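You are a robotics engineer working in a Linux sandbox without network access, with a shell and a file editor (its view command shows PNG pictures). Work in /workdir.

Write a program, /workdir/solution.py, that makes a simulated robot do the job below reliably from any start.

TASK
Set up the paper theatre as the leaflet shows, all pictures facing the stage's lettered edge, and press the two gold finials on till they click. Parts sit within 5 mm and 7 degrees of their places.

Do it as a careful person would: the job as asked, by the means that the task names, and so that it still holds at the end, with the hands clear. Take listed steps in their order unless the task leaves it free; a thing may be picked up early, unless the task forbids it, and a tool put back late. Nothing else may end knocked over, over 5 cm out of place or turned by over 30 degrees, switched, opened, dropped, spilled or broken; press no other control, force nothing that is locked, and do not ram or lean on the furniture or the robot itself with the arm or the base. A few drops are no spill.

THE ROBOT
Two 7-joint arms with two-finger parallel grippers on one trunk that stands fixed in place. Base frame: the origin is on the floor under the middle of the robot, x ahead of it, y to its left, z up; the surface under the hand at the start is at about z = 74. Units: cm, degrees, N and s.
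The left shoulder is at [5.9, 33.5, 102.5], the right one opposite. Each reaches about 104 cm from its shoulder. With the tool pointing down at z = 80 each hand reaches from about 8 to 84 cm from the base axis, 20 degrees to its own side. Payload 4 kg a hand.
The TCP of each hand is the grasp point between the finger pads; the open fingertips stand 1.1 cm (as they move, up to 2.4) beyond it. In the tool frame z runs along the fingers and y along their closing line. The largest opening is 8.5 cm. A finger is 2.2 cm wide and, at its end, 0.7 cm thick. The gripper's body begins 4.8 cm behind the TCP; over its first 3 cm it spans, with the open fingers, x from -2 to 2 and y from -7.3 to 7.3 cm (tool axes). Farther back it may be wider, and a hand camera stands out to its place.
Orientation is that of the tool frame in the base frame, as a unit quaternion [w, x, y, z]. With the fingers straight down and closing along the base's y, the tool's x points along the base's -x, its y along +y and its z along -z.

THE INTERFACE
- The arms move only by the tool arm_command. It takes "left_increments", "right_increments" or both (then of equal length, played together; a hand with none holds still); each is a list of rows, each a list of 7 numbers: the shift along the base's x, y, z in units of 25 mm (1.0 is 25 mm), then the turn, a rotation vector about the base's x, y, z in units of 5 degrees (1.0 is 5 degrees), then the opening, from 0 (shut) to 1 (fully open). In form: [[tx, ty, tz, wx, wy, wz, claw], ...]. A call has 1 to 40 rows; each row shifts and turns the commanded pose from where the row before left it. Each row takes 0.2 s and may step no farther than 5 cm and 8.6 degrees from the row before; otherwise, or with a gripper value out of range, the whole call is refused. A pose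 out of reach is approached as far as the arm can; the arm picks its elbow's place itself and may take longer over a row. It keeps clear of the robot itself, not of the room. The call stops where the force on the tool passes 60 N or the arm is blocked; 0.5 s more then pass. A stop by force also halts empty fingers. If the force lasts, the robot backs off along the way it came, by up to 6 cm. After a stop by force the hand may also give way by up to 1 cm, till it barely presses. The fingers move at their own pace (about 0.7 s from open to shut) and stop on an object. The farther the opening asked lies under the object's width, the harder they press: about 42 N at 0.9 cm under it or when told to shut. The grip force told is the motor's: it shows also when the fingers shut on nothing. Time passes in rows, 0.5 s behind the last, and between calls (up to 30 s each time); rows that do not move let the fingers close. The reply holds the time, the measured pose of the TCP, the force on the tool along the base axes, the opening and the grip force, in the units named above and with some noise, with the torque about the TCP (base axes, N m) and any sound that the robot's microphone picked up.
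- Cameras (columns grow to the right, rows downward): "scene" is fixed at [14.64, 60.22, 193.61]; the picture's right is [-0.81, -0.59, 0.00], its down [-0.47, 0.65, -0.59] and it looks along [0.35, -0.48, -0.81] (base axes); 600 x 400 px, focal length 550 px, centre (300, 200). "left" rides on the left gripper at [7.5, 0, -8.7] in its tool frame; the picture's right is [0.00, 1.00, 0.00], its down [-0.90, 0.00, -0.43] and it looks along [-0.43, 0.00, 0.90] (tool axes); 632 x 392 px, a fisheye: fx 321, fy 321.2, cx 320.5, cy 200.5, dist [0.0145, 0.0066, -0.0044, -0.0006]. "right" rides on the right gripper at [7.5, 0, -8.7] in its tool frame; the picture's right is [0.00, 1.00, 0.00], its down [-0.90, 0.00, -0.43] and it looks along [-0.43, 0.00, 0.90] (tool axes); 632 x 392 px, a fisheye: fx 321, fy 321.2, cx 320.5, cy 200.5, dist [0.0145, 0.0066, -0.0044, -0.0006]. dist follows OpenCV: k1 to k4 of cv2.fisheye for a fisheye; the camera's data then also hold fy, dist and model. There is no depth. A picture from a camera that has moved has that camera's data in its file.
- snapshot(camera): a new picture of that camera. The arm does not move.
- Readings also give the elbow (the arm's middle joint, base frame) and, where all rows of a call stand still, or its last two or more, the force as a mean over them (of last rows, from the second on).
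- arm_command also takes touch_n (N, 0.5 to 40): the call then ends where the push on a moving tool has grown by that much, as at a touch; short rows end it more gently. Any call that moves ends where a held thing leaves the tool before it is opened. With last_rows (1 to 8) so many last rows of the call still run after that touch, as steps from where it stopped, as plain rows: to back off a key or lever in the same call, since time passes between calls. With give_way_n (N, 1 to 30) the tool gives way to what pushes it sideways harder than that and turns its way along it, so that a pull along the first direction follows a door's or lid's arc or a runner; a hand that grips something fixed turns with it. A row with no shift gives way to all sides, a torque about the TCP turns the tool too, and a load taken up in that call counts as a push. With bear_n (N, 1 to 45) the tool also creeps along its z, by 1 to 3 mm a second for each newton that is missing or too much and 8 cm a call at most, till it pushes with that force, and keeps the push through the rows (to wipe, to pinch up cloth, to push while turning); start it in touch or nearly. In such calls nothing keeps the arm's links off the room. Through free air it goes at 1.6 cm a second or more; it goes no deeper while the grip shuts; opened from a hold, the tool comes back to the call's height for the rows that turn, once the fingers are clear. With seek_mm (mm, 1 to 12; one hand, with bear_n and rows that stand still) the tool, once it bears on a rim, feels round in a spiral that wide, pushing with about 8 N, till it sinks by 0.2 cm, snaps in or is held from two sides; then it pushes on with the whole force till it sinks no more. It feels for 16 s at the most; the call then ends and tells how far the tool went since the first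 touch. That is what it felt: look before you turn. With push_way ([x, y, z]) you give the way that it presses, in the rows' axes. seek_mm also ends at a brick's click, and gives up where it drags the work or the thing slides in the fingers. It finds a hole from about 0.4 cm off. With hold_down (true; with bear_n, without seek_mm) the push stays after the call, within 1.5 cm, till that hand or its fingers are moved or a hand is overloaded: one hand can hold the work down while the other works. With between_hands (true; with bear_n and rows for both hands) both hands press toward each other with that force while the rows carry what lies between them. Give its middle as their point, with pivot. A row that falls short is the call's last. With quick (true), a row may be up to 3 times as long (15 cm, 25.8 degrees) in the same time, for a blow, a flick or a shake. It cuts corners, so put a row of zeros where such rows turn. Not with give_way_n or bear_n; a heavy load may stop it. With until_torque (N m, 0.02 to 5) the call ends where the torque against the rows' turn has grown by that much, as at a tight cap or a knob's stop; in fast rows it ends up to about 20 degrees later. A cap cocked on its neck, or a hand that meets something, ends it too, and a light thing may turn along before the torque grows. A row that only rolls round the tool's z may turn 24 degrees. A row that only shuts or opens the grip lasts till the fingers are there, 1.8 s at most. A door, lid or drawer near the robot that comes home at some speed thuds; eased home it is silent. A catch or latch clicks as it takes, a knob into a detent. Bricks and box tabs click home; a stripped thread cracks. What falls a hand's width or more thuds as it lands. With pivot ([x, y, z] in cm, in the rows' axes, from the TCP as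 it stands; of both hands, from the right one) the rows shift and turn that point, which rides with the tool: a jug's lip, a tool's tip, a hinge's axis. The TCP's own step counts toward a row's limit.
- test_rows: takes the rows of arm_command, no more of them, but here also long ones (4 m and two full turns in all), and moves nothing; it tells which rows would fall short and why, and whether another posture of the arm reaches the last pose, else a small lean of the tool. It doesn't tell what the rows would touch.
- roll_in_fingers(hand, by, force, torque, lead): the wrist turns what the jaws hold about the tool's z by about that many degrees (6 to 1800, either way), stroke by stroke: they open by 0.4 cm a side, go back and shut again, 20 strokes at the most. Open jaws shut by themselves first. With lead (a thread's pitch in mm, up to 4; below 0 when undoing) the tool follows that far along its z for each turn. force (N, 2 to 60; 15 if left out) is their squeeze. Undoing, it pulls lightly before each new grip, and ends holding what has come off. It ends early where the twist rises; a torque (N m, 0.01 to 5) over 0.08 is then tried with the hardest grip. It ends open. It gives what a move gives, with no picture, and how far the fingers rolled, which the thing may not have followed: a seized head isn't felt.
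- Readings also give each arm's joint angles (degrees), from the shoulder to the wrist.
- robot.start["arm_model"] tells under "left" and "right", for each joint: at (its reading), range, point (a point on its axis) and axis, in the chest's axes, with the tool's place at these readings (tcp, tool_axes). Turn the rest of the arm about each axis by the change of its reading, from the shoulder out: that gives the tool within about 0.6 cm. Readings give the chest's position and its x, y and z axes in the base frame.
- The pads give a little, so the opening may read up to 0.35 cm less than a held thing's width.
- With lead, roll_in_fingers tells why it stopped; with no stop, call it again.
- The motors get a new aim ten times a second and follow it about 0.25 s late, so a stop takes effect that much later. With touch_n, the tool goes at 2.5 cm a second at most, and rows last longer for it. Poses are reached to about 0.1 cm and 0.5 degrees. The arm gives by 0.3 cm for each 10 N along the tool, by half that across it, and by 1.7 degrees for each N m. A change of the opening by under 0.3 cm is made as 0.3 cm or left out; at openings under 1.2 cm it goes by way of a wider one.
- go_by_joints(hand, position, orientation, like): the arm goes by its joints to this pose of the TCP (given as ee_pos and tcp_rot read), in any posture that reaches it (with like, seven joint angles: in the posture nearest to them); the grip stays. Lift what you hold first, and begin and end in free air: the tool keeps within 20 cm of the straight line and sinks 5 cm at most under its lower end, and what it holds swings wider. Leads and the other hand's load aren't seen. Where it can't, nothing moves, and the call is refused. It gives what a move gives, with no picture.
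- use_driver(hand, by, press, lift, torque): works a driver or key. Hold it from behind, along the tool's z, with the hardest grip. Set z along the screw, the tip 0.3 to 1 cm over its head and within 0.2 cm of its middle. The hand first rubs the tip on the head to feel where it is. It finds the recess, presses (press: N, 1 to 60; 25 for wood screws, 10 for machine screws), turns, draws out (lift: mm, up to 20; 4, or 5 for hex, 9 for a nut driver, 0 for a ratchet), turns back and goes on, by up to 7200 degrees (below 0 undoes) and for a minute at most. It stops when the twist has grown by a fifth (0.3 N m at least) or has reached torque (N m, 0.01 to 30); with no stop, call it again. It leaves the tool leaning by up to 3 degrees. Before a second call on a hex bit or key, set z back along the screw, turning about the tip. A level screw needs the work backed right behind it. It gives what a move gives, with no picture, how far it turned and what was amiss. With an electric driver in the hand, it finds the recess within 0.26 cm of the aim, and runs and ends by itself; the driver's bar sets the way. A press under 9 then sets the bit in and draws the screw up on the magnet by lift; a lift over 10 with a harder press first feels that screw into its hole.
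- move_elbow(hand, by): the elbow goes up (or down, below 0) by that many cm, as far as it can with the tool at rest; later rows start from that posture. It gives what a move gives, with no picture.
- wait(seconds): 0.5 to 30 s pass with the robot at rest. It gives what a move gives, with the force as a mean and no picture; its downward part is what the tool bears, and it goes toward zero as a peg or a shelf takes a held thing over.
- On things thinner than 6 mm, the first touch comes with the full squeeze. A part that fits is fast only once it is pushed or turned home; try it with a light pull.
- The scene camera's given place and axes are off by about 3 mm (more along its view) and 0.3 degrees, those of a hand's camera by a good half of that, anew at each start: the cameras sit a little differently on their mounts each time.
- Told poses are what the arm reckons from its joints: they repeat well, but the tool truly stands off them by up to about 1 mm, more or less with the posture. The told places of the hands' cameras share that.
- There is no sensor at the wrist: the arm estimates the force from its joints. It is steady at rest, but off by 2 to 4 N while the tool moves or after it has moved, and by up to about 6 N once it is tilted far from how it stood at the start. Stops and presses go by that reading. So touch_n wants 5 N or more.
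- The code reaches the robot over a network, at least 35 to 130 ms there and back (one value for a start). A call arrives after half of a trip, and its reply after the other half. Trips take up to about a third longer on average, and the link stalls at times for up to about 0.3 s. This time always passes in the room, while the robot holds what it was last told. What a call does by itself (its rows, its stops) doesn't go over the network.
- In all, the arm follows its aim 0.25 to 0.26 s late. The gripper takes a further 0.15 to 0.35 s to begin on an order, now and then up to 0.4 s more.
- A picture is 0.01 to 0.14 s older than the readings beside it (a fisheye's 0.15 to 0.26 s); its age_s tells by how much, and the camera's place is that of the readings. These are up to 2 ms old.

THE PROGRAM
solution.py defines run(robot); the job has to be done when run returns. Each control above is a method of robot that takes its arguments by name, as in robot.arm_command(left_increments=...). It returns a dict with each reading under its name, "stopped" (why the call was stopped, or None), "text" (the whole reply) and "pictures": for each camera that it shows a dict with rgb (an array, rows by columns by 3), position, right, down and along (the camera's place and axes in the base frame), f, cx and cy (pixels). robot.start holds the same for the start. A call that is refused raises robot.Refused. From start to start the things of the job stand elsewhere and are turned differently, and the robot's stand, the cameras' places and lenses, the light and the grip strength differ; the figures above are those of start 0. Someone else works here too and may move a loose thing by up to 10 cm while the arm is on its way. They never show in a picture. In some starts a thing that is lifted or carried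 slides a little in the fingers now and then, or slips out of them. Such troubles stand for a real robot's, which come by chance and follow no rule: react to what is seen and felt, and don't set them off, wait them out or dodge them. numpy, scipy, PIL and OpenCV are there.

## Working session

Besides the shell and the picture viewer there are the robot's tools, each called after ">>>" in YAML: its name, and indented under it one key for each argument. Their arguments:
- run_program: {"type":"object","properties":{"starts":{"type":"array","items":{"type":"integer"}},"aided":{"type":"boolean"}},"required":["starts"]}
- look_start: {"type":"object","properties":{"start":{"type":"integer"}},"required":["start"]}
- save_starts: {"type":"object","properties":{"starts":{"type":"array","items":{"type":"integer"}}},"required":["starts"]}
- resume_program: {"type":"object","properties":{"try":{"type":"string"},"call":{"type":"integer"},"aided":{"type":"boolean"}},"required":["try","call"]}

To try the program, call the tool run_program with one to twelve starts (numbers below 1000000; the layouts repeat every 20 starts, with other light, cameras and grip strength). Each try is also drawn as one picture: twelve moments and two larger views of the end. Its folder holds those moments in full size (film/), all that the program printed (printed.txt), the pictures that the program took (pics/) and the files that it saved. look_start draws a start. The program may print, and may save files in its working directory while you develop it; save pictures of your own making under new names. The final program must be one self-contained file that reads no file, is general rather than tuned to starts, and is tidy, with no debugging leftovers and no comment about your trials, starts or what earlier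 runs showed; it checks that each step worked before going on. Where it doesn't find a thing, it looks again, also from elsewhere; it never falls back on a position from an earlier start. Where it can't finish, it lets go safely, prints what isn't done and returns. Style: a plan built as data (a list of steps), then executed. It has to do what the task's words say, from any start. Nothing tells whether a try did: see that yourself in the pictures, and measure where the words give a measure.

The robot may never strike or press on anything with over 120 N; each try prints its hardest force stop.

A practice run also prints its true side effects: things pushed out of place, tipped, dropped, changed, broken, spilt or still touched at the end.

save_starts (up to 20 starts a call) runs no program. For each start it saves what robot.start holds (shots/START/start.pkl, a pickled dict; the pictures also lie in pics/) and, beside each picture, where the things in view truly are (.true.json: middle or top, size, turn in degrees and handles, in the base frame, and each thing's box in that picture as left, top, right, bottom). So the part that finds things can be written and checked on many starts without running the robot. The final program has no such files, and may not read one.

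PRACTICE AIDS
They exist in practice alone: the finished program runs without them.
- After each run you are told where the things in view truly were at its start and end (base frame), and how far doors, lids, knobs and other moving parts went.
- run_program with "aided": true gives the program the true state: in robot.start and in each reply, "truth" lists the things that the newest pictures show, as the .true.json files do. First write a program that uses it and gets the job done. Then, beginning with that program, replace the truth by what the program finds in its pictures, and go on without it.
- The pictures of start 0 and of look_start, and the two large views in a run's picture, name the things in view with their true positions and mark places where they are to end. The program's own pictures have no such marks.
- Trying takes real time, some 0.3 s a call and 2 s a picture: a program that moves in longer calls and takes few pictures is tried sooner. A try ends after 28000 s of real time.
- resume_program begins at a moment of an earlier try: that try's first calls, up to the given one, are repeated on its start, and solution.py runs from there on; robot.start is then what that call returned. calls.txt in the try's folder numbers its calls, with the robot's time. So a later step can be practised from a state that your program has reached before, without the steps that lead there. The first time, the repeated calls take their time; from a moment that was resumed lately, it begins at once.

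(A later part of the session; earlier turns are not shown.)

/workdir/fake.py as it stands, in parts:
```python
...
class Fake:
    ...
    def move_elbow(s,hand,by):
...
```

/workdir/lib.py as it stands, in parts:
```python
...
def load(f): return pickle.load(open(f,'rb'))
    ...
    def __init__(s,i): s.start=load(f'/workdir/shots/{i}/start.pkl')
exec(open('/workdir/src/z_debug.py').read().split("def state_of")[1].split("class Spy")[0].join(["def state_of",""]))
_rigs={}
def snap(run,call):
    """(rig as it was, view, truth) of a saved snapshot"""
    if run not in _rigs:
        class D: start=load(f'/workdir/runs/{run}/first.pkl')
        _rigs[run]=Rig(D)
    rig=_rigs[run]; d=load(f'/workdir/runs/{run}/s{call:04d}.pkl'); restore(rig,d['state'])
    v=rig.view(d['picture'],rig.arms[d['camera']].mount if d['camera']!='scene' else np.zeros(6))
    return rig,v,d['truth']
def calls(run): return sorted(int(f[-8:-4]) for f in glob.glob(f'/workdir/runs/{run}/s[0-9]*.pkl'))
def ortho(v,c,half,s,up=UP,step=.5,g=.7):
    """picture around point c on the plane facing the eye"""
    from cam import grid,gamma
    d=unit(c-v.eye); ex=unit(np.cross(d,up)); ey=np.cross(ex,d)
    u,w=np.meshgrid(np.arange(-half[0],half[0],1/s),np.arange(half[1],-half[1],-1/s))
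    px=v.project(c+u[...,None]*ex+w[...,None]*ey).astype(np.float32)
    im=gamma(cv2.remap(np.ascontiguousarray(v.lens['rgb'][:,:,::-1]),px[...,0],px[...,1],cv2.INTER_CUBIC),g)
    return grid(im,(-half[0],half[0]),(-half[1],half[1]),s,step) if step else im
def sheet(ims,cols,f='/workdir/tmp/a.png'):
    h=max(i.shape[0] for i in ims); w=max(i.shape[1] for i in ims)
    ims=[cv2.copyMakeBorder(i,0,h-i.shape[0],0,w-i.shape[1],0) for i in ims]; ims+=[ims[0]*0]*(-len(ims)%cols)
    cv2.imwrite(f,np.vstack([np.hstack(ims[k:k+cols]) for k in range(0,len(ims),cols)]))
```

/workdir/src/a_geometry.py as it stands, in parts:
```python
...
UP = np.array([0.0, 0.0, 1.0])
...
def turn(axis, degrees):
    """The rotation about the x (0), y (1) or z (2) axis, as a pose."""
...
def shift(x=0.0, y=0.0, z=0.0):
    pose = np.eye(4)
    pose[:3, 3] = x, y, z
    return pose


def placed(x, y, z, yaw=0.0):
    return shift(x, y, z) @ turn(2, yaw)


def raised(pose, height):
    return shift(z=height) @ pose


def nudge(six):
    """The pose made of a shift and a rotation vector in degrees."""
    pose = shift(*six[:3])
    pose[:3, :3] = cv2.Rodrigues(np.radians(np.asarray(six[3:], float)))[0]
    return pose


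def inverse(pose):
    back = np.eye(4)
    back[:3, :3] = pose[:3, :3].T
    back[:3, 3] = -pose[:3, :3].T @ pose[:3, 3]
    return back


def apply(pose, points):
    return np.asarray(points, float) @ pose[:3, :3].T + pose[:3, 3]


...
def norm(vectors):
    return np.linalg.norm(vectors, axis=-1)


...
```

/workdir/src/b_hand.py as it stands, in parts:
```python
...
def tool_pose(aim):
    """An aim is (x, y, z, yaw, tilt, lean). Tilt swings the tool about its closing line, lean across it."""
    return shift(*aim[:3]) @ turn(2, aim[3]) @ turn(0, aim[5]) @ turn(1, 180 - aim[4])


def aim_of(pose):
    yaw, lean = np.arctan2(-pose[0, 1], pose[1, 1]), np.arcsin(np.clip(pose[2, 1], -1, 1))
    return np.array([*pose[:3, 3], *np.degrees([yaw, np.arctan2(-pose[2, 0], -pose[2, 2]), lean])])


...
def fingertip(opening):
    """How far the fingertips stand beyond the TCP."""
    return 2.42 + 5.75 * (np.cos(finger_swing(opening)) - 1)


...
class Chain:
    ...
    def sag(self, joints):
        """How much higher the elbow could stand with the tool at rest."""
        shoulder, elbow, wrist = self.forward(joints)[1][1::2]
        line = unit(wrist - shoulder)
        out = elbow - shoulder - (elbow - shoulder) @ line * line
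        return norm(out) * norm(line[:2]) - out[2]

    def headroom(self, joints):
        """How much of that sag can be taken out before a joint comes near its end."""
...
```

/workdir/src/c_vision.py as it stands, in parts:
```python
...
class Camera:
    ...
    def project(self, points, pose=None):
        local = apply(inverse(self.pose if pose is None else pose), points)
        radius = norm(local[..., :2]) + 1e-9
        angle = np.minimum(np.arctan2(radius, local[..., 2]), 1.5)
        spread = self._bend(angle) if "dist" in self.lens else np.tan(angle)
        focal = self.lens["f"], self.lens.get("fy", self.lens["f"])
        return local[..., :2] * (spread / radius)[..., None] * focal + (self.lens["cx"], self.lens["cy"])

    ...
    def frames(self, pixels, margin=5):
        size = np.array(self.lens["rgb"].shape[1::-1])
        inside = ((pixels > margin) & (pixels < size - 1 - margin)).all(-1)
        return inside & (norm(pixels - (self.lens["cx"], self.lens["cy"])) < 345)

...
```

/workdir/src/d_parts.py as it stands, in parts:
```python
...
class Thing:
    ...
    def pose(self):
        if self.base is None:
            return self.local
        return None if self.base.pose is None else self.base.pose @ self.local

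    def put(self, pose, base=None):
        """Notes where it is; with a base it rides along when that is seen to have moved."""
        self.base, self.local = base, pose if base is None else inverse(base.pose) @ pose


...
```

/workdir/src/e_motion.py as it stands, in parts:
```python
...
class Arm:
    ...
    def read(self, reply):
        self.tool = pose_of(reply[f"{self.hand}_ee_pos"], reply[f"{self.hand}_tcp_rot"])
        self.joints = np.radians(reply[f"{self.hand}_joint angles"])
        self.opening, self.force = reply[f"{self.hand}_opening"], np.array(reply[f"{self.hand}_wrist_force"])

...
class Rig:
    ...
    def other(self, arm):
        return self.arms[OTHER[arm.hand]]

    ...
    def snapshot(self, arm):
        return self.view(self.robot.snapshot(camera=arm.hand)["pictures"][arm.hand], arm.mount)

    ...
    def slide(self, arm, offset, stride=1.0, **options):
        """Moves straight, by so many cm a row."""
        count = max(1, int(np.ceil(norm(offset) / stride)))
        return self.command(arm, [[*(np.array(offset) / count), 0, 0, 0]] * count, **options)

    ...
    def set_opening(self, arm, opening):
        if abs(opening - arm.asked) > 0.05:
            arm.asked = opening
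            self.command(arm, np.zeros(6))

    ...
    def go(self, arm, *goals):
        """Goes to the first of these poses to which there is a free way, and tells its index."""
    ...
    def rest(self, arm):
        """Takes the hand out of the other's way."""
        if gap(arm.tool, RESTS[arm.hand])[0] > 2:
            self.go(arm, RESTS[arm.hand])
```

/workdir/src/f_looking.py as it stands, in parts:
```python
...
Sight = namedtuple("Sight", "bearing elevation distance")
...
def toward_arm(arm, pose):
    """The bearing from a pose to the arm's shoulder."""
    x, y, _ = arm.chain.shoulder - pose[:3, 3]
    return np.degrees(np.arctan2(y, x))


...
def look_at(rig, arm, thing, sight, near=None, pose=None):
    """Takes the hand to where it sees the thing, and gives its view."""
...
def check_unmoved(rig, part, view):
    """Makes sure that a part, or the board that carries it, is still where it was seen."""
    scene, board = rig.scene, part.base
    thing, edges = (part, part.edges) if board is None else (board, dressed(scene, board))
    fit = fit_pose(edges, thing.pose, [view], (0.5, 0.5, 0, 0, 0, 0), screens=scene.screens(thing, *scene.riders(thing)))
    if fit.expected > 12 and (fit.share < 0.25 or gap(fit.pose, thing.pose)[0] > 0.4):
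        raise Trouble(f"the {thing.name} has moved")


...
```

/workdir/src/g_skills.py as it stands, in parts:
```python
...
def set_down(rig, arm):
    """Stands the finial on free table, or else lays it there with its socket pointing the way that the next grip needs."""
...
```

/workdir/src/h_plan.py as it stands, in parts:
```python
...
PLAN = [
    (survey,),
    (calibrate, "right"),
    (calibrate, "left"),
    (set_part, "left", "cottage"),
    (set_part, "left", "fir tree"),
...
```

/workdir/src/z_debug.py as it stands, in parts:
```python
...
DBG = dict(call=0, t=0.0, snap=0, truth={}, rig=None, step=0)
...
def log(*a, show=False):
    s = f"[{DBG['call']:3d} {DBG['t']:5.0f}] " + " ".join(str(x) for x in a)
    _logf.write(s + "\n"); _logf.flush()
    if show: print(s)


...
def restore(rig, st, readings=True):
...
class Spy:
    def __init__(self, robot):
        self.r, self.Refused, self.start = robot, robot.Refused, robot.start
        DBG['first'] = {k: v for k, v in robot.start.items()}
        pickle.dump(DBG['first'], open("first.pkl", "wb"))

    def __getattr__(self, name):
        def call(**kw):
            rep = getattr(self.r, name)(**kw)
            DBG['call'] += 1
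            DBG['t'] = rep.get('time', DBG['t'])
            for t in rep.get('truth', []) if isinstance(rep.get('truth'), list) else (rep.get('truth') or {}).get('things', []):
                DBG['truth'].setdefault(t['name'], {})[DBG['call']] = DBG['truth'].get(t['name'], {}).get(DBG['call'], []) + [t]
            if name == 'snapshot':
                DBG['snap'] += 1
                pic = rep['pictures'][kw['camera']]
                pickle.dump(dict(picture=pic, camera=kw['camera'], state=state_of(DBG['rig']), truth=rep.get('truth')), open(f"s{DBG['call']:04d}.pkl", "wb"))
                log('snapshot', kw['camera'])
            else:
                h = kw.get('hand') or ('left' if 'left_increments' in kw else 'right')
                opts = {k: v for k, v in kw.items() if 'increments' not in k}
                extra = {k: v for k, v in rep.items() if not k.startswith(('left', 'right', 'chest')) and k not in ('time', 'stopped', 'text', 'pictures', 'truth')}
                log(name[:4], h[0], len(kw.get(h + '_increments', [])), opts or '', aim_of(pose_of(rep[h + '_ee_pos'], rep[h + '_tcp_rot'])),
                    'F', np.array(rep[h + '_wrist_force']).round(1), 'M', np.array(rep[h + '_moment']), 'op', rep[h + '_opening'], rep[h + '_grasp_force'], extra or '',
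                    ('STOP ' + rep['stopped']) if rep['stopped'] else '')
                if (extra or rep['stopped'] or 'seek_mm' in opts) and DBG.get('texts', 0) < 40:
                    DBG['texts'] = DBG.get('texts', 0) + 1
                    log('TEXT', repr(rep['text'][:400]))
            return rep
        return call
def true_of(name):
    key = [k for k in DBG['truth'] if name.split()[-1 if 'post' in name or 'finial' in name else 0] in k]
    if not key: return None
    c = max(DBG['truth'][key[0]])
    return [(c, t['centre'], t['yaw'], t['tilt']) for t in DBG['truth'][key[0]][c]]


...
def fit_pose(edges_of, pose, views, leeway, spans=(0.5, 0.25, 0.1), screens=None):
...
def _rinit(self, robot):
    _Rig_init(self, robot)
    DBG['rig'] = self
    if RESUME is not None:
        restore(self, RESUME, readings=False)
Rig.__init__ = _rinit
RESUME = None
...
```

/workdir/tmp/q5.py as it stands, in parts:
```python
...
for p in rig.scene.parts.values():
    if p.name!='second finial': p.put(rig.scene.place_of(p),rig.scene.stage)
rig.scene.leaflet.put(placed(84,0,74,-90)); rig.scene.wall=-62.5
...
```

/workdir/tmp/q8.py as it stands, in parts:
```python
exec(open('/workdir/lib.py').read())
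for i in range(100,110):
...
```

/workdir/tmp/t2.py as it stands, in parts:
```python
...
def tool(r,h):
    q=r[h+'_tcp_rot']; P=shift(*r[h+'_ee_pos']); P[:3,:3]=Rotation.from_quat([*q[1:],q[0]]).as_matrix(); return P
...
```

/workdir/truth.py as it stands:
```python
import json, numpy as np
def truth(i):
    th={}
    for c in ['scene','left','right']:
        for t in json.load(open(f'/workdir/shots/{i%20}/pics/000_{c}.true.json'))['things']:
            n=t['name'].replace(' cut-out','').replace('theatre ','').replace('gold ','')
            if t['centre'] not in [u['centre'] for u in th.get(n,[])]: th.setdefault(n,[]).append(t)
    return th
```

View /workdir/tmp/a.png

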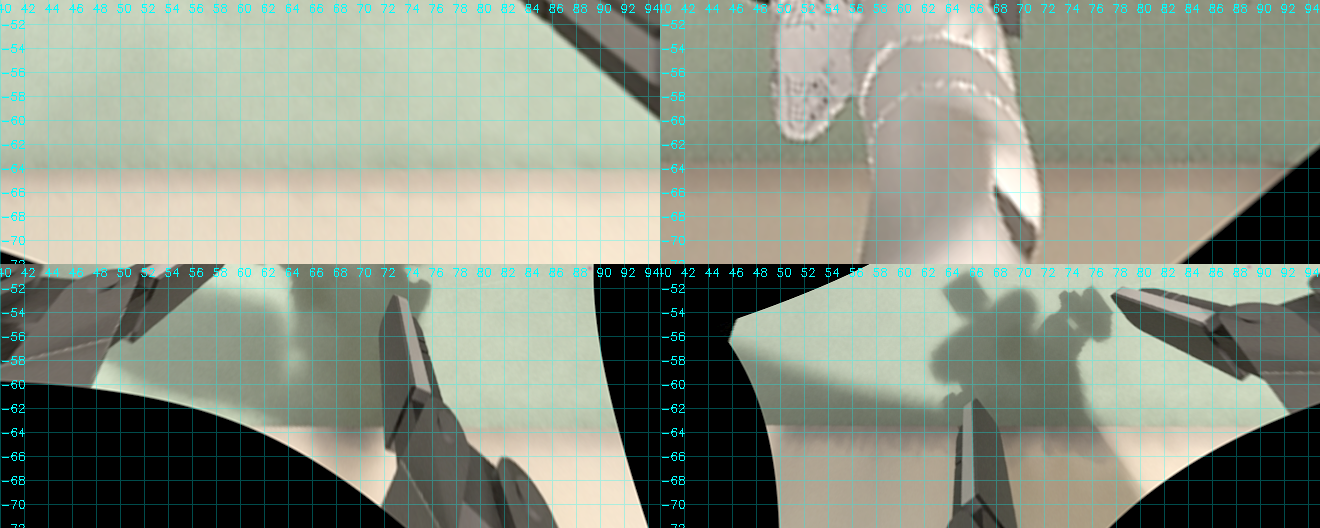

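```bash
cd /workdir && cat > tmp/t.py <<'E'
exec(open('/workdir/lib.py').read())
run='015_start107'
rig,v,_=snap(run,260)
arm=rig.arms['right']; c=arm.chain; part=rig.scene.parts['second finial']
P=tool_pose((74.25,-47.22,79.11,95.68,-0.08,0.08)); q=c.follow(arm.joints,P)[0]
take=tool_pose((74.22,-47.25,77.09,95.68,0.01,0.16))
arm.tool=arm.sent=P; arm.joints=q; arm.opening=2.81; arm.load=part; arm.carried=inverse(take)@part.pose; part.put(None)
def follow(a,poses,**k):
    q=a.joints
    for p in poses:
        q,pl=c.follow(q,p); print(aim_of(p).round(),np.degrees(q).round(),pl[3].round(1),pl[5].round(1))
    raise SystemExit
rig.follow=follow
print(c.sag(q),c.headroom(q))
set_down(rig,arm)
E
python3 tmp/t.py | sed -n '1p;2~3p'
```

```text
1.4897273826361932 0.7596013004882174
[ 74. -47.  83.  96.  -0.   0.] [ -4.  68.  34.  33. -32.  84. -63.] [ 45.1 -36.2 117.8] [ 74.3 -47.2 114.2]
[ 74. -47.  86.  96.   0.   0.] [ -4.  67.  34.  30. -31.  88. -63.] [ 44.7 -36.6 118.6] [ 74.2 -47.2 117. ]
[ 71. -47.  86. 112.   0.   0.] [ -1.  60.  33.  47. -28.  79. -43.] [ 42.5 -34.2 123.4] [ 70.7 -46.5 117. ]
[ 65. -45.  86. 136.   0.   0.] [  1.  51.  28.  65. -23.  69. -17.] [ 39.  -33.  128.6] [ 65.4 -45.5 117. ]
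[ 60. -44.  86. 160.   0.   0.] [  1.  44.  23.  80. -18.  60.   6.] [ 35.2 -33.3 132.8] [ 60.  -44.4 117. ]
[  55.  -43.   86. -175.    0.    0.] [ -2.  37.  17.  92. -13.  53.  28.] [ 31.4 -34.3 136. ] [ 54.7 -43.4 117. ]
[  49.  -42.   86. -151.    0.    0.] [ -5.  31.  10. 103.  -7.  47.  48.] [ 27.6 -35.5 138.5] [ 49.4 -42.4 117. ]
[  44.  -41.   86. -127.    0.    0.] [-10.  25.   4. 113.  -3.  42.  68.] [ 23.7 -36.5 140.5] [ 44.  -41.3 117. ]
[  40.  -40.   86. -108.    0.    0.] [-14.  21.  -1. 121.   1.  38.  84.] [ 20.7 -37.1 141.7] [ 39.9 -40.5 117. ]
[  40.  -40.   86. -108.  -15.    0.] [-35.  23. -11. 121. -17.  39. 109.] [ 19.4 -42.9 141.1] [ 37.4 -48.1 115.9]
[  40.  -40.   86. -108.  -30.    0.] [-51.  30. -18. 119. -28.  45. 129.] [ 18.6 -49.6 139. ] [ 35.1 -55.2 112.8]
[  40.  -40.   82. -108.  -30.    0.] [-51.  36. -19. 121. -30.  37. 133.] [ 21.  -52.6 136.6] [ 35.1 -55.2 108.6]
[  40.  -40.   79. -108.  -30.    0.] [-52.  40. -20. 122. -31.  33. 135.] [ 22.4 -54.6 134.6] [ 35.1 -55.2 105.8]
```

```bash
cd /workdir && cat > solution.py <<'E'
def run(robot):
    for k in ('right_ee_pos','right_joint angles','right_elbow','right_wrist_force'): print(k, robot.start.get(k))
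    robot.snapshot(camera='scene')
    r=robot.move_elbow(hand='right',by=4); print(r['right_joint angles'], r['right_elbow'], r['stopped'])
E
```

```text
(no output)
```

>>> resume_program:
  try: "015_start107"
  call: 264
  aided: true

```text
start 107: the program ran to its end; ended at 489 s after 2 calls; force stops 0; side effects: th knob0 is still touched; picture: runs/016_start107/film.png
truly, at the start (base frame, cm): theatre stage middle [63.3, -1.9, 75.5], turned -97.0 degrees; sky backdrop cut-out middle [71.5, 32.8, 82.6], turned -89.0 degrees; apple tree cut-out middle [74.1, -24.0, 80.7], turned -90.0 degrees; cottage cut-out middle [63.6, 26.2, 79.5], turned -89.0 degrees; fir tree cut-out middle [63.5, 37.2, 80.8], turned -89.0 degrees; pink flower cut-out middle [65.8, -24.0, 78.9], turned -90.0 degrees; sunflower cut-out middle [56.5, 35.7, 78.9], turned -89.0 degrees; tulip cut-out middle [56.6, 25.2, 78.8], turned -89.0 degrees; toadstool cut-out middle [49.6, 28.6, 77.2], turned -89.0 degrees; snail cut-out middle [57.3, -24.0, 77.1], turned -90.0 degrees; theatre post middle [75.8, -33.0, 83.9], turned -90.0 degrees; theatre post middle [68.8, -33.0, 83.9], turned -90.0 degrees; theatre arch middle [65.3, -40.8, 79.1], turned -180.0 degrees; gold finial middle [74.4, -46.6, 75.2], turned -117.0 degrees; gold finial middle [52.8, -26.4, 76.6], turned 129.0 degrees; slotted scenery board middle [60.5, 32.7, 74.8], turned -89.0 degrees
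truly, at the end (base frame, cm): theatre stage middle [63.3, -1.9, 75.5], turned -97.0 degrees; sky backdrop cut-out middle [71.4, -2.9, 84.0], turned -97.0 degrees; apple tree cut-out middle [68.4, 4.7, 82.1], turned -97.0 degrees; cottage cut-out middle [67.7, -2.4, 80.9], turned -97.0 degrees; fir tree cut-out middle [67.0, -9.6, 82.2], turned -97.0 degrees; pink flower cut-out middle [64.1, 4.8, 80.3], turned -97.0 degrees; sunflower cut-out middle [62.5, -8.6, 80.3], turned -97.0 degrees; tulip cut-out middle [63.3, -1.9, 80.2], turned -97.0 degrees; toadstool cut-out middle [58.2, -5.5, 78.6], turned -97.0 degrees; snail cut-out middle [59.3, 2.8, 78.5], turned -97.0 degrees; theatre post middle [57.1, 11.4, 84.3], turned -97.0 degrees; theatre post middle [54.0, -13.4, 84.3], turned -97.0 degrees; theatre arch middle [55.5, -1.0, 93.9], turned -97.0 degrees; gold finial middle [40.4, -41.1, 80.9], turned 31.0 degrees; gold finial middle [54.0, -13.4, 93.9], turned -129.0 degrees; arch parts board middle [65.3, -32.5, 75.4], turned -90.0 degrees
right_ee_pos [40.1, -41.36, 82.89]
right_joint angles [-64.1, 38.5, -37.3, 120.2, -10.3, 34.1, 113.0]
right_elbow [16.7, -56.59, 135.7]
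right_wrist_force [-0.8, -0.4, 1.4]
[-53.3, 34.3, -21.3, 120.6, -26.5, 37.3, 129.3] [19.61, -52.2, 137.41] None
```

```bash
cd /workdir && for s in 108 109; do echo == $s; grep -v TEXT runs/015_start$s/log.txt | grep -B22 -A2 -m1 "slipped" | cut -c1-210; done; for s in 11 14; do echo == $s; grep -v TEXT runs/013_start$s/log.txt | grep -v "fit " | grep -B4 -m1 "slipped" | cut -c1-230; done; grep -l slipped runs/*/log.txt
```

```text
== 108
[121   250] fit track slab share 0.70 n 303 moved [-0.03  0.04  0.  ] [0. 0. 0.] at [62.39 -1.9  77.  ] -11.9 
[122   252] arm_ l 4  [ 62.33  -1.88  86.13 -11.82   0.22   0.14] F [ 0.7 -0.6  1.9] M [0.24 0.07 0.21] op 0.29 21.7  
[123   252] arm_ l 1  [ 62.25  -1.98  86.11 -11.82   0.22   0.14] F [ 0.5 -0.2  1.9] M [0.24 0.09 0.17] op 0.29 21.8  
[124   254] arm_ l 7 {'touch_n': 8} [ 62.28  -1.96  84.52 -11.82   0.22   0.14] F [0.5 1.5 3.3] M [-0.09  0.03  0.03] op 0.29 21.5  
[125   256] arm_ l 1  [ 62.27  -1.98  84.42 -11.82   0.22   0.14] F [0.9 0.7 1.2] M [0.   0.03 0.04] op 1.47 0.1  
[126   258] arm_ l 11  [65.34 -9.38 91.15 18.13 20.3   0.03] F [-1.3 -1.3  0.9] M [ 0.16 -0.14  0.2 ] op 1.47 0.1  
[127   258] snapshot left
[127   258] fit track slab share 0.65 n 484 moved [ 0.05 -0.04  0.  ] [0.  0.  0.4] at [62.43 -1.95 77.  ] -11.5 
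[127   258] fit measure tulip share 0.61 n 83 moved [-0.02 -0.02  0.08] [-0.26  0.04 -0.03] at [62.4  -2.01 75.88] -11.6 [(127, [62.3, -1.9, 80.2], -12.0, 0)]
[127   258] STEP 8 set_part left sunflower cpu 32
[128   275] arm_ l 40  [ 49.37  29.16  85.91 -91.46   0.24  -0.08] F [-1.4  0.8  0.5] M [-0.04 -0.22  0.05] op 1.47 0.0  
[129   276] arm_ l 1  [ 49.37  29.16  85.91 -91.46   0.24  -0.08] F [-1.4  0.9  0.7] M [-0.05 -0.22  0.04] op 1.47 0.1  
[130   276] snapshot left
[130   276] fit track slab share 0.78 n 288 moved [0.01 0.01 0.  ] [0.   0.   0.11] at [65.3  33.37 75.6 ] -91.0 
[130   276] fit measure sunflower share 0.75 n 139 moved [-0.02 -0.03  0.01] [-0.41 -0.03  0.06] at [61.32 36.46 74.41] -91.0 [(130, [61.2, 36.5, 78.9], -91.0, 0)]
[131   283] arm_ l 9  [ 61.36  37.37  86.63 -91.05  29.9   -0.47] F [-1.7  0.6 -0.4] M [ 0.13 -0.12  0.15] op 1.47 0.0  
[132   283] snapshot left
[132   283] fit check_unmoved slab share 1.00 n 92 moved [-0.03 -0.02  0.  ] [0. 0. 0.] at [65.27 33.4  75.6 ] -91.0 
[133   285] arm_ l 4 {'touch_n': 12} [ 61.42  37.4   82.44 -91.05  29.9   -0.47] F [-0.6  1.5 -0.8] M [-0.11 -0.01  0.19] op 1.47 0.0  
[134   286] arm_ l 1  [ 61.39  37.4   82.45 -90.97  29.92  -0.5 ] F [-1.4  1.3 -0.4] M [-0.12  0.04  0.2 ] op 0.29 22.0  
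[135   288] arm_ l 3  [ 61.38  37.4   84.49 -91.01  29.75  -0.32] F [0.2 0.9 0.5] M [ 0.27 -0.02 -0.07] op 0.29 21.4  
[136   296] arm_ l 40  [ 63.99  22.08 104.52 163.56   0.15  -0.21] F [-1.   0.6  0.5] M [-0.07 -0.13 -0.05] op 0.0 20.8 {'heard': 'thud', 'stopped in row 25 (left hand)': 'the held thing left the tool; the comm
[136   296] TROUBLE the sunflower slipped out of the fingers
[137   298] arm_ r 10  [ 52.06 -18.94 104.05   0.11   4.93  -0.  ] F [ 0.3 -0.8 -0.8] M [-0.15  0.01  0.01] op 8.48 0.1  
[138   304] arm_ l 23  [ 52.02  16.94 103.92   0.01   5.04   0.11] F [-0.9 -0.4  1.1] M [ 0.24 -0.04  0.07] op 0.0 20.5  
== 109
[ 63   127] STEP 5 set_part right apple tree cpu 14
[ 64   131] arm_ l 13  [ 39.95  39.98 105.05  60.1    0.     0.  ] F [ 0.1 -0.5 -0.7] M [ 0.04 -0.08 -0.03] op 1.48 0.1  
[ 65   132] arm_ r 1  [ 39.01 -35.94 104.99 -60.    -0.06   0.1 ] F [1.8 1.3 1.1] M [-0.23  0.44  0.03] op 1.44 0.1  
[ 66   136] arm_ r 8  [ 58.56 -34.51  92.09 -88.06  -0.16   0.  ] F [ 0.7 -0.2  0.8] M [0.04 0.05 0.16] op 1.48 0.0  
[ 67   136] snapshot right
[ 67   136] fit track slab share 0.77 n 521 moved [-0.19  0.06  0.  ] [ 0.    0.   -0.01] at [ 64.4  -35.25  75.6 ] -88.3 
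[ 67   136] fit measure apple tree share 0.91 n 171 moved [-0.01 -0.02  0.01] [ 1.03 -0.04  0.01] at [ 73.13 -26.48  74.41] -88.3 [(67, [73.0, -26.4, 80.7], -88.0, 2)]
[ 68   139] arm_ r 8  [ 72.91 -26.49  88.85 -88.54  -0.07   0.89] F [ 2.1  1.4 -2. ] M [-0.16  0.33  0.09] op 1.44 0.0  
[ 69   139] snapshot right
[ 69   139] fit check_unmoved slab share 0.96 n 113 moved [-0.06 -0.01  0.  ] [0. 0. 0.] at [ 64.39 -35.19  75.6 ] -88.3 
[ 70   142] arm_ r 4 {'touch_n': 12} [ 72.94 -26.47  84.71 -88.54  -0.15   0.97] F [ 1.4  0.1 -1.2] M [-0.02  0.44  0.08] op 1.44 0.1  
[ 71   143] arm_ r 1  [ 72.96 -26.47  84.73 -88.06  -0.15   0.97] F [1.3 0.2 0.8] M [-0.03  0.4   0.05] op 0.28 35.5  
[ 72   144] arm_ r 3  [ 72.91 -26.45  86.78 -88.06  -0.07   0.89] F [ 0.8  0.7 -1.1] M [-0.17  0.25 -0.03] op 0.28 35.8  
[ 73   149] arm_ r 21  [51.02 -1.66 88.3  27.55  0.22  0.42] F [ 2.3  0.9 -0.1] M [-0.2   0.42  0.01] op 0.28 35.7  
[ 74   149] snapshot right
[ 74   149] fit track slab share 0.94 n 157 moved [ 0.22 -0.14  0.  ] [0.   0.   0.11] at [59.63 -2.11 77.  ] 28.0 
[ 75   150] arm_ r 4  [51.2  -1.67 87.69 28.13 -0.47  0.  ] F [ 2.   0.6 -0.1] M [-0.05  0.42 -0.06] op 0.28 35.7  
[ 76   151] arm_ r 1  [51.27 -1.56 87.68 28.13 -0.47  0.  ] F [1.  0.9 0.2] M [-0.07  0.26 -0.05] op 0.28 35.3  
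[ 77   153] arm_ r 7 {'touch_n': 8} [51.3  -1.63 87.06 28.13 -0.5  -0.11] F [ 1.3 -1.1 -1.6] M [-0.01  0.27  0.  ] op 0.28 34.9 {'stopped in row 7 (right hand)': "the force on the tool changed by as much as was
[ 78   155] arm_ r 18 {'touch_n': 12} [51.27 -1.64 87.03 28.13 -0.5  -0.11] F [ 0.9 -1.8 -1.7] M [0.05 0.22 0.03] op 0.28 35.6 {'stopped in row 6 (right hand)': "the force on the tool changed by as much as was 
[ 79   156] arm_ r 2  [51.31 -1.57 88.5  28.13 -0.36 -0.03] F [ 1.7 -0.2 -0.8] M [-0.08  0.2  -0.11] op 0.28 35.8  
[ 80   162] arm_ r 29  [  36.06   -9.87  100.92 -178.62   -0.23   -0.46] F [ 0.5  0.6 -1.7] M [-0.05  0.2   0.  ] op 0.0 32.5 {'heard': 'thud', 'stopped in row 27 (right hand)': 'the held thing left the tool; t
[ 80   162] TROUBLE the apple tree slipped out of the fingers
[ 81   168] arm_ r 25  [ 51.89 -19.04 104.1    0.     4.81   0.11] F [-0.3  1.4 -1.2] M [-0.22  0.11 -0.08] op 0.0 33.4  
[ 82   169] arm_ r 1  [ 51.89 -19.03 104.12   0.     4.93   0.11] F [-0.4  1.4 -1.1] M [-0.23  0.1  -0.08] op 8.52 0.1  
== 11
[180   345] arm_ r 3 {'touch_n': 12} [ 40.46 -22.77  76.64 120.58  32.04  -0.17] F [-1.2 -0.2  4.1] M [-0.16 -0.17  0.11] op 3.37 0.1  
[181   346] arm_ r 1  [ 40.46 -22.77  76.64 120.58  32.04  -0.17] F [-1.1 -0.5  3.9] M [-0.11 -0.2   0.1 ] op 2.09 26.6  
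[182   347] arm_ r 3  [ 40.48 -22.8   78.67 120.59  31.89  -0.13] F [0.3 1.  1.1] M [-0.16  0.21  0.06] op 2.09 26.6  
[183   353] arm_ r 25  [ 37.52 -27.9   78.78   0.05 -54.    -0.1 ] F [ 0.2 -0.3  1.9] M [ 0.05 -0.03  0.32] op 0.0 22.3 {'stopped in row 24 (right hand)': 'the held thing left the tool; the commanded pose is now the measured one'}
[183   353] TROUBLE the second finial slipped out of the fingers
== 14
[ 90   161] arm_ r 3 {'touch_n': 12} [  59.05  -28.33   78.23 -110.43    8.18   -0.09] F [-1.4  2.2 -2.6] M [-0.23 -0.37  0.11] op 3.35 0.0  
[ 91   162] arm_ r 1  [  59.09  -28.32   78.25 -110.31    7.86    0.26] F [-1.3  0.7 -2. ] M [ 0.02 -0.4   0.07] op 2.12 42.9  
[ 92   164] arm_ r 3  [  59.14  -28.28   80.28 -110.31    7.86    0.26] F [-0.6  2.3 -0.8] M [-0.33 -0.23 -0.02] op 2.12 42.4  
[ 93   168] arm_ r 27  [ 46.43 -25.41  80.   -67.57   0.19   0.13] F [ 0.1  0.2 -1. ] M [ 0.02 -0.05 -0.16] op 0.0 34.6 {'stopped in row 8 (right hand)': 'the held thing left the tool; the commanded pose is now the measured one'} 
[ 93   168] TROUBLE the first finial slipped out of the fingers
runs/006_start1/log.txt
runs/013_start11/log.txt
runs/013_start14/log.txt
runs/015_start108/log.txt
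runs/015_start109/log.txt
```

```bash
cd /workdir && cat > tmp/t.py <<'E'
exec(open('/workdir/lib.py').read())
ims=[]
for run,first,name,c in (('015_start109',80,'apple',(39.2,-16,74.1)),('015_start108',136,'sunflower',(60.9,24.6,78))):
    n=0
    for call in [k for k in calls(run) if k>first][:7]:
        rig,v,T=snap(run,call)
        c=np.array(c)
        if v.frames(v.project(c[None]))[0] and n<4:
            ims.append(ortho(v,c,(9,9),18,up=np.array([1.,0,0.01]),step=0)); n+=1
            th=T if isinstance(T,list) else T.get('things')
            print(run,call,v.eye,[ (t['centre'],t['yaw'],t['tilt']) for t in th if name in t['name']])
    ims+=[ims[0]*0]*(-len(ims)%4)
sheet(ims,4)
print([t for t in th if name in t['name']])
E
python3 tmp/t.py; grep -v TEXT runs/006_start1/log.txt | grep -v "fit " | grep -B3 -m1 "slipped" | cut -c1-230
```

```text
015_start109 85 [ 43.81  16.94 112.22] [([39.2, -16.0, 74.1], -163.0, 90)]
015_start109 87 [ 45.47  67.13 159.07] [([39.2, -16.0, 74.1], -163.0, 90)]
015_start109 95 [ 43.83  16.97 112.22] [([39.2, -16.0, 74.1], -163.0, 90)]
015_start109 97 [ 45.47  67.13 159.07] [([39.2, -16.0, 74.1], -163.0, 90)]
015_start108 140 [ 44.04  16.96 111.77] [([60.9, 24.6, 78.0], 179.0, 89)]
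015_start108 141 [ 43.76 -18.95 112.04] [([60.9, 24.6, 78.0], 179.0, 89)]
015_start108 142 [ 36.49 -24.38 182.99] [([60.9, 24.6, 78.0], 179.0, 89)]
015_start108 146 [49.88 36.6  94.44] [([60.9, 24.6, 78.0], 179.0, 89)]
[{'name': 'sunflower cut-out', 'centre': [60.9, 24.6, 78.0], 'size': [4.9, 0.3, 8.9], 'yaw': 179.0, 'tilt': 89, 'foot_top_z': [75.5, 80.6]}]
[154   291] arm_ r 1  [ 62.63 -28.71  83.9  -86.75  -9.92  -0.86] F [ 0.6  1.  -1.4] M [-0.15  0.06  0.05] op 0.29 33.6  
[155   292] arm_ r 3  [ 62.59 -28.7   85.94 -86.75  -9.92  -0.86] F [0.4 0.4 0.2] M [-0.11  0.03 -0.03] op 0.36 0.1  
[156   293] arm_ r 19  [ 62.6  -28.72  89.08 -86.75  -9.92  -0.86] F [-0.9  0.4 -1.8] M [-0.02 -0.14  0.04] op 0.0 27.9 {'stopped in row 1 (right hand)': 'the held thing left the tool; the commanded pose is now the measured one'} 
[156   293] TROUBLE the pink flower slipped out of the fingers
```

View /workdir/tmp/a.png

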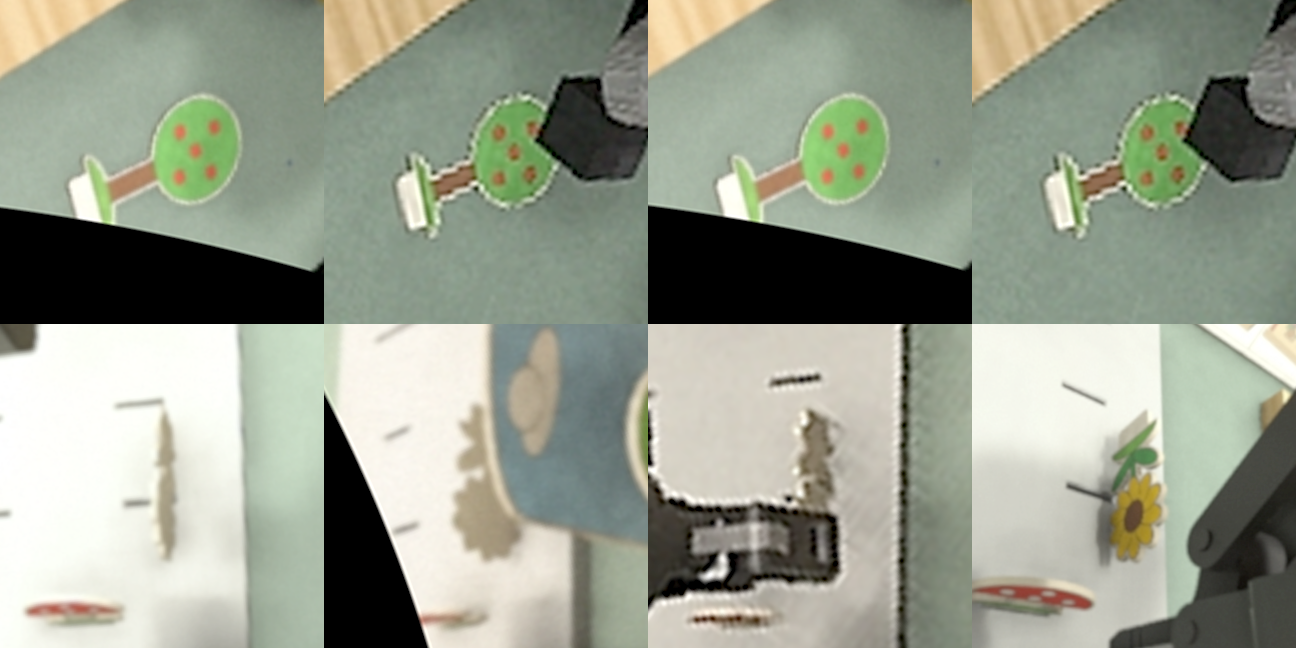

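```bash
cd /workdir && cat build.sh; ls tmp/*.py | head -50; grep -l RESUME tmp/*.py *.py *.sh 2>/dev/null; cat tmp/short.py
```

```text
#!/bin/bash
# build.sh [extra files...]: joins the sources into solution.py
cd /workdir && cat src/[a-h]_*.py "$@" > solution.py && python3 -m py_compile solution.py
tmp/d1.py
tmp/d2.py
tmp/d3.py
tmp/e.py
tmp/f1.py
tmp/f2.py
tmp/f3.py
tmp/f4.py
tmp/f5.py
tmp/f6.py
tmp/p1.py
tmp/p2.py
tmp/p3.py
tmp/p4.py
tmp/p5.py
tmp/q1.py
tmp/q2.py
tmp/q3.py
tmp/q4.py
tmp/q5.py
tmp/q6.py
tmp/q7.py
tmp/q8.py
tmp/short.py
tmp/t.py
tmp/t1.py
tmp/t2.py
tmp/t3.py
tmp/t4.py
tmp/t5.py
tmp/t6.py
tmp/t7.py
tmp/t8.py
tmp/t9.py
tmp/why.py
tmp/x1.py
tmp/x2.py
PLAN[:] = PLAN[:2] + PLAN[12:]
```

```bash
cd /workdir && cat > mkres.py <<'E'
"""mkres.py run call|stepfile : writes tmp/res.py, the program's state at that call"""
import sys,pickle,base64,glob
run,c=sys.argv[1:3]
f=glob.glob(f'/workdir/runs/{run}/step*_c{int(c):04d}.pkl')
st=pickle.load(open(f[0],'rb')) if f else pickle.load(open(f'/workdir/runs/{run}/s{int(c):04d}.pkl','rb'))['state']
if len(sys.argv)>3: st['step']=int(sys.argv[3])
open('/workdir/tmp/res.py','w').write(f"\nRESUME = pickle.loads(base64.b64decode({base64.b64encode(pickle.dumps(st,2))!r}))\n")
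print('step',st['step'],'call',st['call'])
E
python3 mkres.py 015_start109 85 0
cat > tmp/x3.py <<'E'

def exp(rig):
    arm, part = rig.arms['right'], rig.scene.parts['apple tree']
    rig.rest(rig.other(arm))
    guess = None
    part.put(placed(39.2, -16, 74.15, -163) @ turn(0, -90) @ shift(z=-6.25))
    views = []
    for b in (0, 120, -120):
        with suppress(Unseen):
            views.append(look_at(rig, arm, part, Sight(toward_arm(arm, part.pose) + b, 65, 20)))
    cands = [placed(39.2, -16, 74.15, y) @ turn(0, -90) @ shift(z=-6.25) for y in (-163, 17, -73, 107)]
    fit = max((fit_pose(part.edges, c, views, (0.5, 0.05, 0.5, 1, 5, 1)) for c in cands), key=lambda f: f.count)
    part.put(fit.pose)
    log('POSE', fit.pose, fit.share, show=True)
    for z, width in ((0.55, 3.0), (8.95, 6.0)):
        rig.set_opening(arm, width + 1.4)
        at = apply(part.pose, (0, 0, z))
        yaw = np.degrees(np.arctan2(part.pose[1, 0], part.pose[0, 0])) + 90
        tools = [tool_pose((*at[:2], 74 + fingertip(width) + 0.9, yaw + f, 0, 0)) for f in (0, 180)]
        keep = part.pose; part.put(None)
        rig.go(arm, *(raised(t, 2) for t in tools))
        rig.slide(arm, -2 * UP)
        rig.slide(arm, -1.4 * UP, 0.15, touch_n=6)
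        log('TOUCH z', arm.tool[2, 3], 'expected', 74 + fingertip(arm.opening), show=True)
        rig.slide(arm, (fingertip(width) - fingertip(arm.opening) + 0.06) * UP)
        rig.set_opening(arm, 0)
        log('GRIP', arm.opening, show=True)
        rig.slide(arm, 8 * UP)
        rig.snapshot(arm); rig.robot.snapshot(camera='scene')
        log('HELD', arm.opening, true_of('apple tree'), show=True)
        rig.slide(arm, -7.9 * UP)
        rig.set_opening(arm, width + 1.4)
        rig.slide(arm, 8 * UP)
        rig.snapshot(arm)
        log('DOWN', arm.opening, true_of('apple tree'), show=True)
        part.put(keep)
PLAN[:] = [(exp,)]
E
./build.sh src/z_debug.py tmp/res.py tmp/x3.py
```

```text
step 0 call 85
```

>>> resume_program:
  try: "015_start109"
  call: 85
  aided: true

```text
start 109: the program ran to its end; ended at 174 s after 0 calls; force stops 0; side effects: none; picture: runs/017_start109/film.png
truly, at the start (base frame, cm): theatre stage middle [59.5, -2.1, 75.5], turned 28.0 degrees; sky backdrop cut-out middle [72.4, 33.5, 82.6], turned -84.0 degrees; apple tree cut-out middle [73.0, -26.4, 80.7], turned -88.0 degrees; cottage cut-out middle [65.1, 26.1, 79.5], turned -84.0 degrees; fir tree cut-out middle [63.9, 37.1, 80.8], turned -84.0 degrees; pink flower cut-out middle [64.6, -26.7, 78.9], turned -88.0 degrees; sunflower cut-out middle [57.1, 34.8, 78.9], turned -84.0 degrees; tulip cut-out middle [58.3, 24.4, 78.8], turned -84.0 degrees; toadstool cut-out middle [50.9, 27.1, 77.2], turned -84.0 degrees; snail cut-out middle [56.1, -26.9, 77.1], turned -88.0 degrees; theatre post middle [74.9, -35.4, 83.9], turned -88.0 degrees; theatre post middle [67.9, -35.6, 83.9], turned -88.0 degrees; theatre arch middle [64.6,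 -43.5, 79.1], turned -178.0 degrees; gold finial middle [70.5, -24.0, 76.6], turned -18.0 degrees; gold finial middle [49.6, -27.5, 76.6], turned -108.0 degrees; arch parts board middle [64.4, -35.2, 75.4], turned -88.0 degrees
truly, at the end (base frame, cm): theatre stage middle [59.5, -2.1, 75.5], turned 28.0 degrees; sky backdrop cut-out middle [72.4, 33.5, 82.6], turned -84.0 degrees; apple tree cut-out middle [39.2, -16.0, 74.1], turned -163.0 degrees; cottage cut-out middle [57.5, 1.7, 80.9], turned 28.0 degrees; fir tree cut-out middle [63.7, 5.2, 82.2], turned 28.0 degrees; pink flower cut-out middle [64.6, -26.7, 78.9], turned -88.0 degrees; sunflower cut-out middle [57.1, 34.8, 78.9], turned -84.0 degrees; tulip cut-out middle [58.3, 24.4, 78.8], turned -84.0 degrees; toadstool cut-out middle [50.9, 27.1, 77.2], turned -84.0 degrees; snail cut-out middle [56.1, -26.9, 77.1], turned -88.0 degrees; theatre post middle [74.9, -35.4, 83.9], turned -88.0 degrees; theatre post middle [67.9, -35.6, 83.9], turned -88.0 degrees; theatre arch middle [64.6, -43.5, 79.1], turned -178.0 degrees; gold finial middle [70.5, -24.0, 76.6], turned -18.0 degrees; gold finial middle [49.6, -27.5, 76.6], turned -108.0 degrees; slotted scenery board middle [61.4, 32.3, 74.8], turned -84.0 degrees
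[ 85     0] Traceback (most recent call last):
  File "solution.py", line 2156, in run
    _run(Spy(robot))
    ~~~~^^^^^^^^^^^^
  File "solution.py", line 2015, in run
    rig = Rig(robot)
  File "solution.py", line 2131, in _rinit
    _Rig_init(self, robot)
    ~~~~~~~~~^^^^^^^^^^^^^
  File "solution.py", line 1248, in __init__
    self.arms = {hand: Arm(hand, robot.start) for hand in HANDS}
                       ~~~^^^^^^^^^^^^^^^^^^^
  File "solution.py", line 1116, in __init__
    self.hand, self.lens = hand, start["pictures"][hand]
                                 ~~~~~~~~~~~~~~~~~^^^^^^
KeyError: 'right'

[ 85     0] END cpu 1
```

```bash
cd /workdir && cat > mkres.py <<'E'
"""mkres.py run call [step] : writes tmp/res.py, the program's state at that call"""
import sys,pickle,base64,glob,zlib,numpy as np
run,c=sys.argv[1:3]
f=glob.glob(f'/workdir/runs/{run}/step*_c{int(c):04d}.pkl')
st=pickle.load(open(f[0],'rb')) if f else pickle.load(open(f'/workdir/runs/{run}/s{int(c):04d}.pkl','rb'))['state']
if len(sys.argv)>3: st['step']=int(sys.argv[3])
first=pickle.load(open(f'/workdir/runs/{run}/first.pkl','rb')); first.pop('truth',None)
for p in first['pictures'].values(): p['rgb']=np.zeros_like(p['rgb'])
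st['first']=first
open('/workdir/tmp/res.py','w').write(f"\nRESUME = pickle.loads(zlib.decompress(base64.b64decode({base64.b64encode(zlib.compress(pickle.dumps(st,2)))!r})))\n")
print('step',st['step'],'call',st['call'])
E
python3 - <<'E'
s=open('/workdir/src/z_debug.py').read()
s=s.replace("""robot, robot.Refused, robot.start
        DBG['first'] = {k: v for k, v in robot.start.items()}""","""robot, robot.Refused, RESUME['first'] if RESUME else robot.start
        DBG['first'] = {k: v for k, v in self.start.items()}""")
s=s.replace("restore(self, RESUME, readings=False)","restore(self, RESUME)")
# log joints, elbow and the emulation's miss
s=s.replace("""            rep = getattr(self.r, name)(**kw)
""","""            pred = None
            if name == 'arm_command' and not any('increments' not in k for k in kw):
                a = DBG['rig'].arms['left' if 'left_increments' in kw else 'right']
                q, P = a.joints, a.tool.copy()
                for r in np.array(kw[a.hand + '_increments']):
                    N = nudge([0, 0, 0, *r[3:6] * 5]) @ P; N[:3, 3] = P[:3, 3] + r[:3] * 2.5; P = N
                    q, pl = a.chain.follow(q, P)
                    if q is None: break
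                pred = None if q is None else pl[3]
                q0 = a.joints
            rep = getattr(self.r, name)(**kw)
            if pred is not None and not rep['stopped'] and len(kw[a.hand + '_increments']) > 3:
                DBG.setdefault('moves', []).append((DBG['call'] + 1, a.hand, q0, a.tool, kw[a.hand + '_increments'], rep[a.hand + '_joint angles'], rep[a.hand + '_elbow'], pred, rep['time'] - DBG['t']))
                pickle.dump(DBG['moves'], open('moves.pkl', 'wb'))
""")
s=s.replace("""'op', rep[h + '_opening'], rep[h + '_grasp_force'], extra or '',""","""'op', rep[h + '_opening'], rep[h + '_grasp_force'], 'E', np.round(rep[h + '_elbow']), '' if pred is None or rep['stopped'] or norm(pred - rep[h + '_elbow']) < 1.5 else f"OFF {norm(pred - rep[h + '_elbow']):.1f}", extra or '',""")
s=s.replace("""'F', np.array(rep[h + '_wrist_force']).round(1), 'M', np.array(rep[h + '_moment']), ""","""'F', np.array(rep[h + '_wrist_force']).round(1), """)
s=s.replace("""and k not in ('time', 'stopped', 'text', 'pictures', 'truth')}""","""and k not in ('time', 'stopped', 'text', 'pictures', 'truth') and not k.startswith(('stopped in', 'stops so', 'hardest'))}""")
s=s.replace("""('STOP ' + rep['stopped'])""","""('STOP ' + rep['stopped'][:90])""")
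s=s.replace("""                if (extra or rep['stopped'] or 'seek_mm' in opts) and DBG.get('texts', 0) < 40:
                    DBG['texts'] = DBG.get('texts', 0) + 1
                    log('TEXT', repr(rep['text'][:400]))
""","")
open('/workdir/src/z_debug.py','w').write(s)
E
python3 mkres.py 015_start109 85 0; ./build.sh src/z_debug.py tmp/res.py tmp/x3.py
```

```text
step 0 call 85
```

>>> resume_program:
  try: "015_start109"
  call: 85
  aided: true

```text
start 109: the program ran to its end; ended at 250 s after 53 calls; force stops 0; side effects: none; picture: runs/018_start109/film.png
truly, at the start (base frame, cm): theatre stage middle [59.5, -2.1, 75.5], turned 28.0 degrees; sky backdrop cut-out middle [72.4, 33.5, 82.6], turned -84.0 degrees; apple tree cut-out middle [73.0, -26.4, 80.7], turned -88.0 degrees; cottage cut-out middle [65.1, 26.1, 79.5], turned -84.0 degrees; fir tree cut-out middle [63.9, 37.1, 80.8], turned -84.0 degrees; pink flower cut-out middle [64.6, -26.7, 78.9], turned -88.0 degrees; sunflower cut-out middle [57.1, 34.8, 78.9], turned -84.0 degrees; tulip cut-out middle [58.3, 24.4, 78.8], turned -84.0 degrees; toadstool cut-out middle [50.9, 27.1, 77.2], turned -84.0 degrees; snail cut-out middle [56.1, -26.9, 77.1], turned -88.0 degrees; theatre post middle [74.9, -35.4, 83.9], turned -88.0 degrees; theatre post middle [67.9, -35.6, 83.9], turned -88.0 degrees; theatre arch middle [64.6, -43.5, 79.1], turned -178.0 degrees; gold finial middle [70.5, -24.0, 76.6], turned -18.0 degrees; gold finial middle [49.6, -27.5, 76.6], turned -108.0 degrees; arch parts board middle [64.4, -35.2, 75.4], turned -88.0 degrees
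truly, at the end (base frame, cm): theatre stage middle [59.5, -2.1, 75.5], turned 28.0 degrees; sky backdrop cut-out middle [72.4, 33.5, 82.6], turned -84.0 degrees; apple tree cut-out middle [39.2, -15.9, 74.1], turned -163.0 degrees; cottage cut-out middle [57.5, 1.7, 80.9], turned 28.0 degrees; fir tree cut-out middle [63.7, 5.2, 82.2], turned 28.0 degrees; pink flower cut-out middle [64.6, -26.7, 78.9], turned -88.0 degrees; sunflower cut-out middle [57.1, 34.8, 78.9], turned -84.0 degrees; tulip cut-out middle [58.3, 24.4, 78.8], turned -84.0 degrees; toadstool cut-out middle [50.9, 27.1, 77.2], turned -84.0 degrees; snail cut-out middle [56.1, -26.9, 77.1], turned -88.0 degrees; theatre post middle [74.9, -35.4, 83.9], turned -88.0 degrees; theatre post middle [67.9, -35.6, 83.9], turned -88.0 degrees; theatre arch middle [64.6, -43.5, 79.1], turned -178.0 degrees; gold finial middle [70.5, -24.0, 76.6], turned -18.0 degrees; gold finial middle [49.6, -27.5, 76.6], turned -108.0 degrees; arch parts board middle [64.4, -35.2, 75.4], turned -88.0 degrees
[ 92   183] POSE [[ -0.96  -0.     0.29  37.53]
 [ -0.29  -0.    -0.96 -10.02]
 [  0.    -1.     0.    74.13]
 [  0.     0.     0.     1.  ]] 0.9037433155080213
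[ 96   192] TOUCH z 76.44 expected 76.17214503625631
[ 98   194] GRIP 0.0
stopped in row 3 (right hand): the held thing left the tool; the commanded pose is now the measured one
[112   214] POSE [[ -0.96  -0.     0.29  37.35]
 [ -0.29   0.    -0.96 -10.11]
 [  0.    -1.    -0.    74.17]
 [  0.     0.     0.     1.  ]] 0.9395017793594306
[116   222] TOUCH z 76.51 expected 76.17817574156817
[118   224] GRIP 0.0
[121   227] HELD 0.0 [(121, [39.3, -16.0, 74.1], -163.0, 90)]
[125   233] DOWN 4.4 [(125, [39.3, -16.0, 74.1], -163.0, 90)]
[129   239] TOUCH z 75.52 expected 75.48040538832228
[131   242] GRIP 6.08
[134   244] HELD 6.08 [(134, [39.2, -16.0, 82.1], -163.0, 90)]
[138   250] DOWN 7.4 [(138, [39.2, -15.9, 74.1], -163.0, 90)]
[138   250] END cpu 6
```

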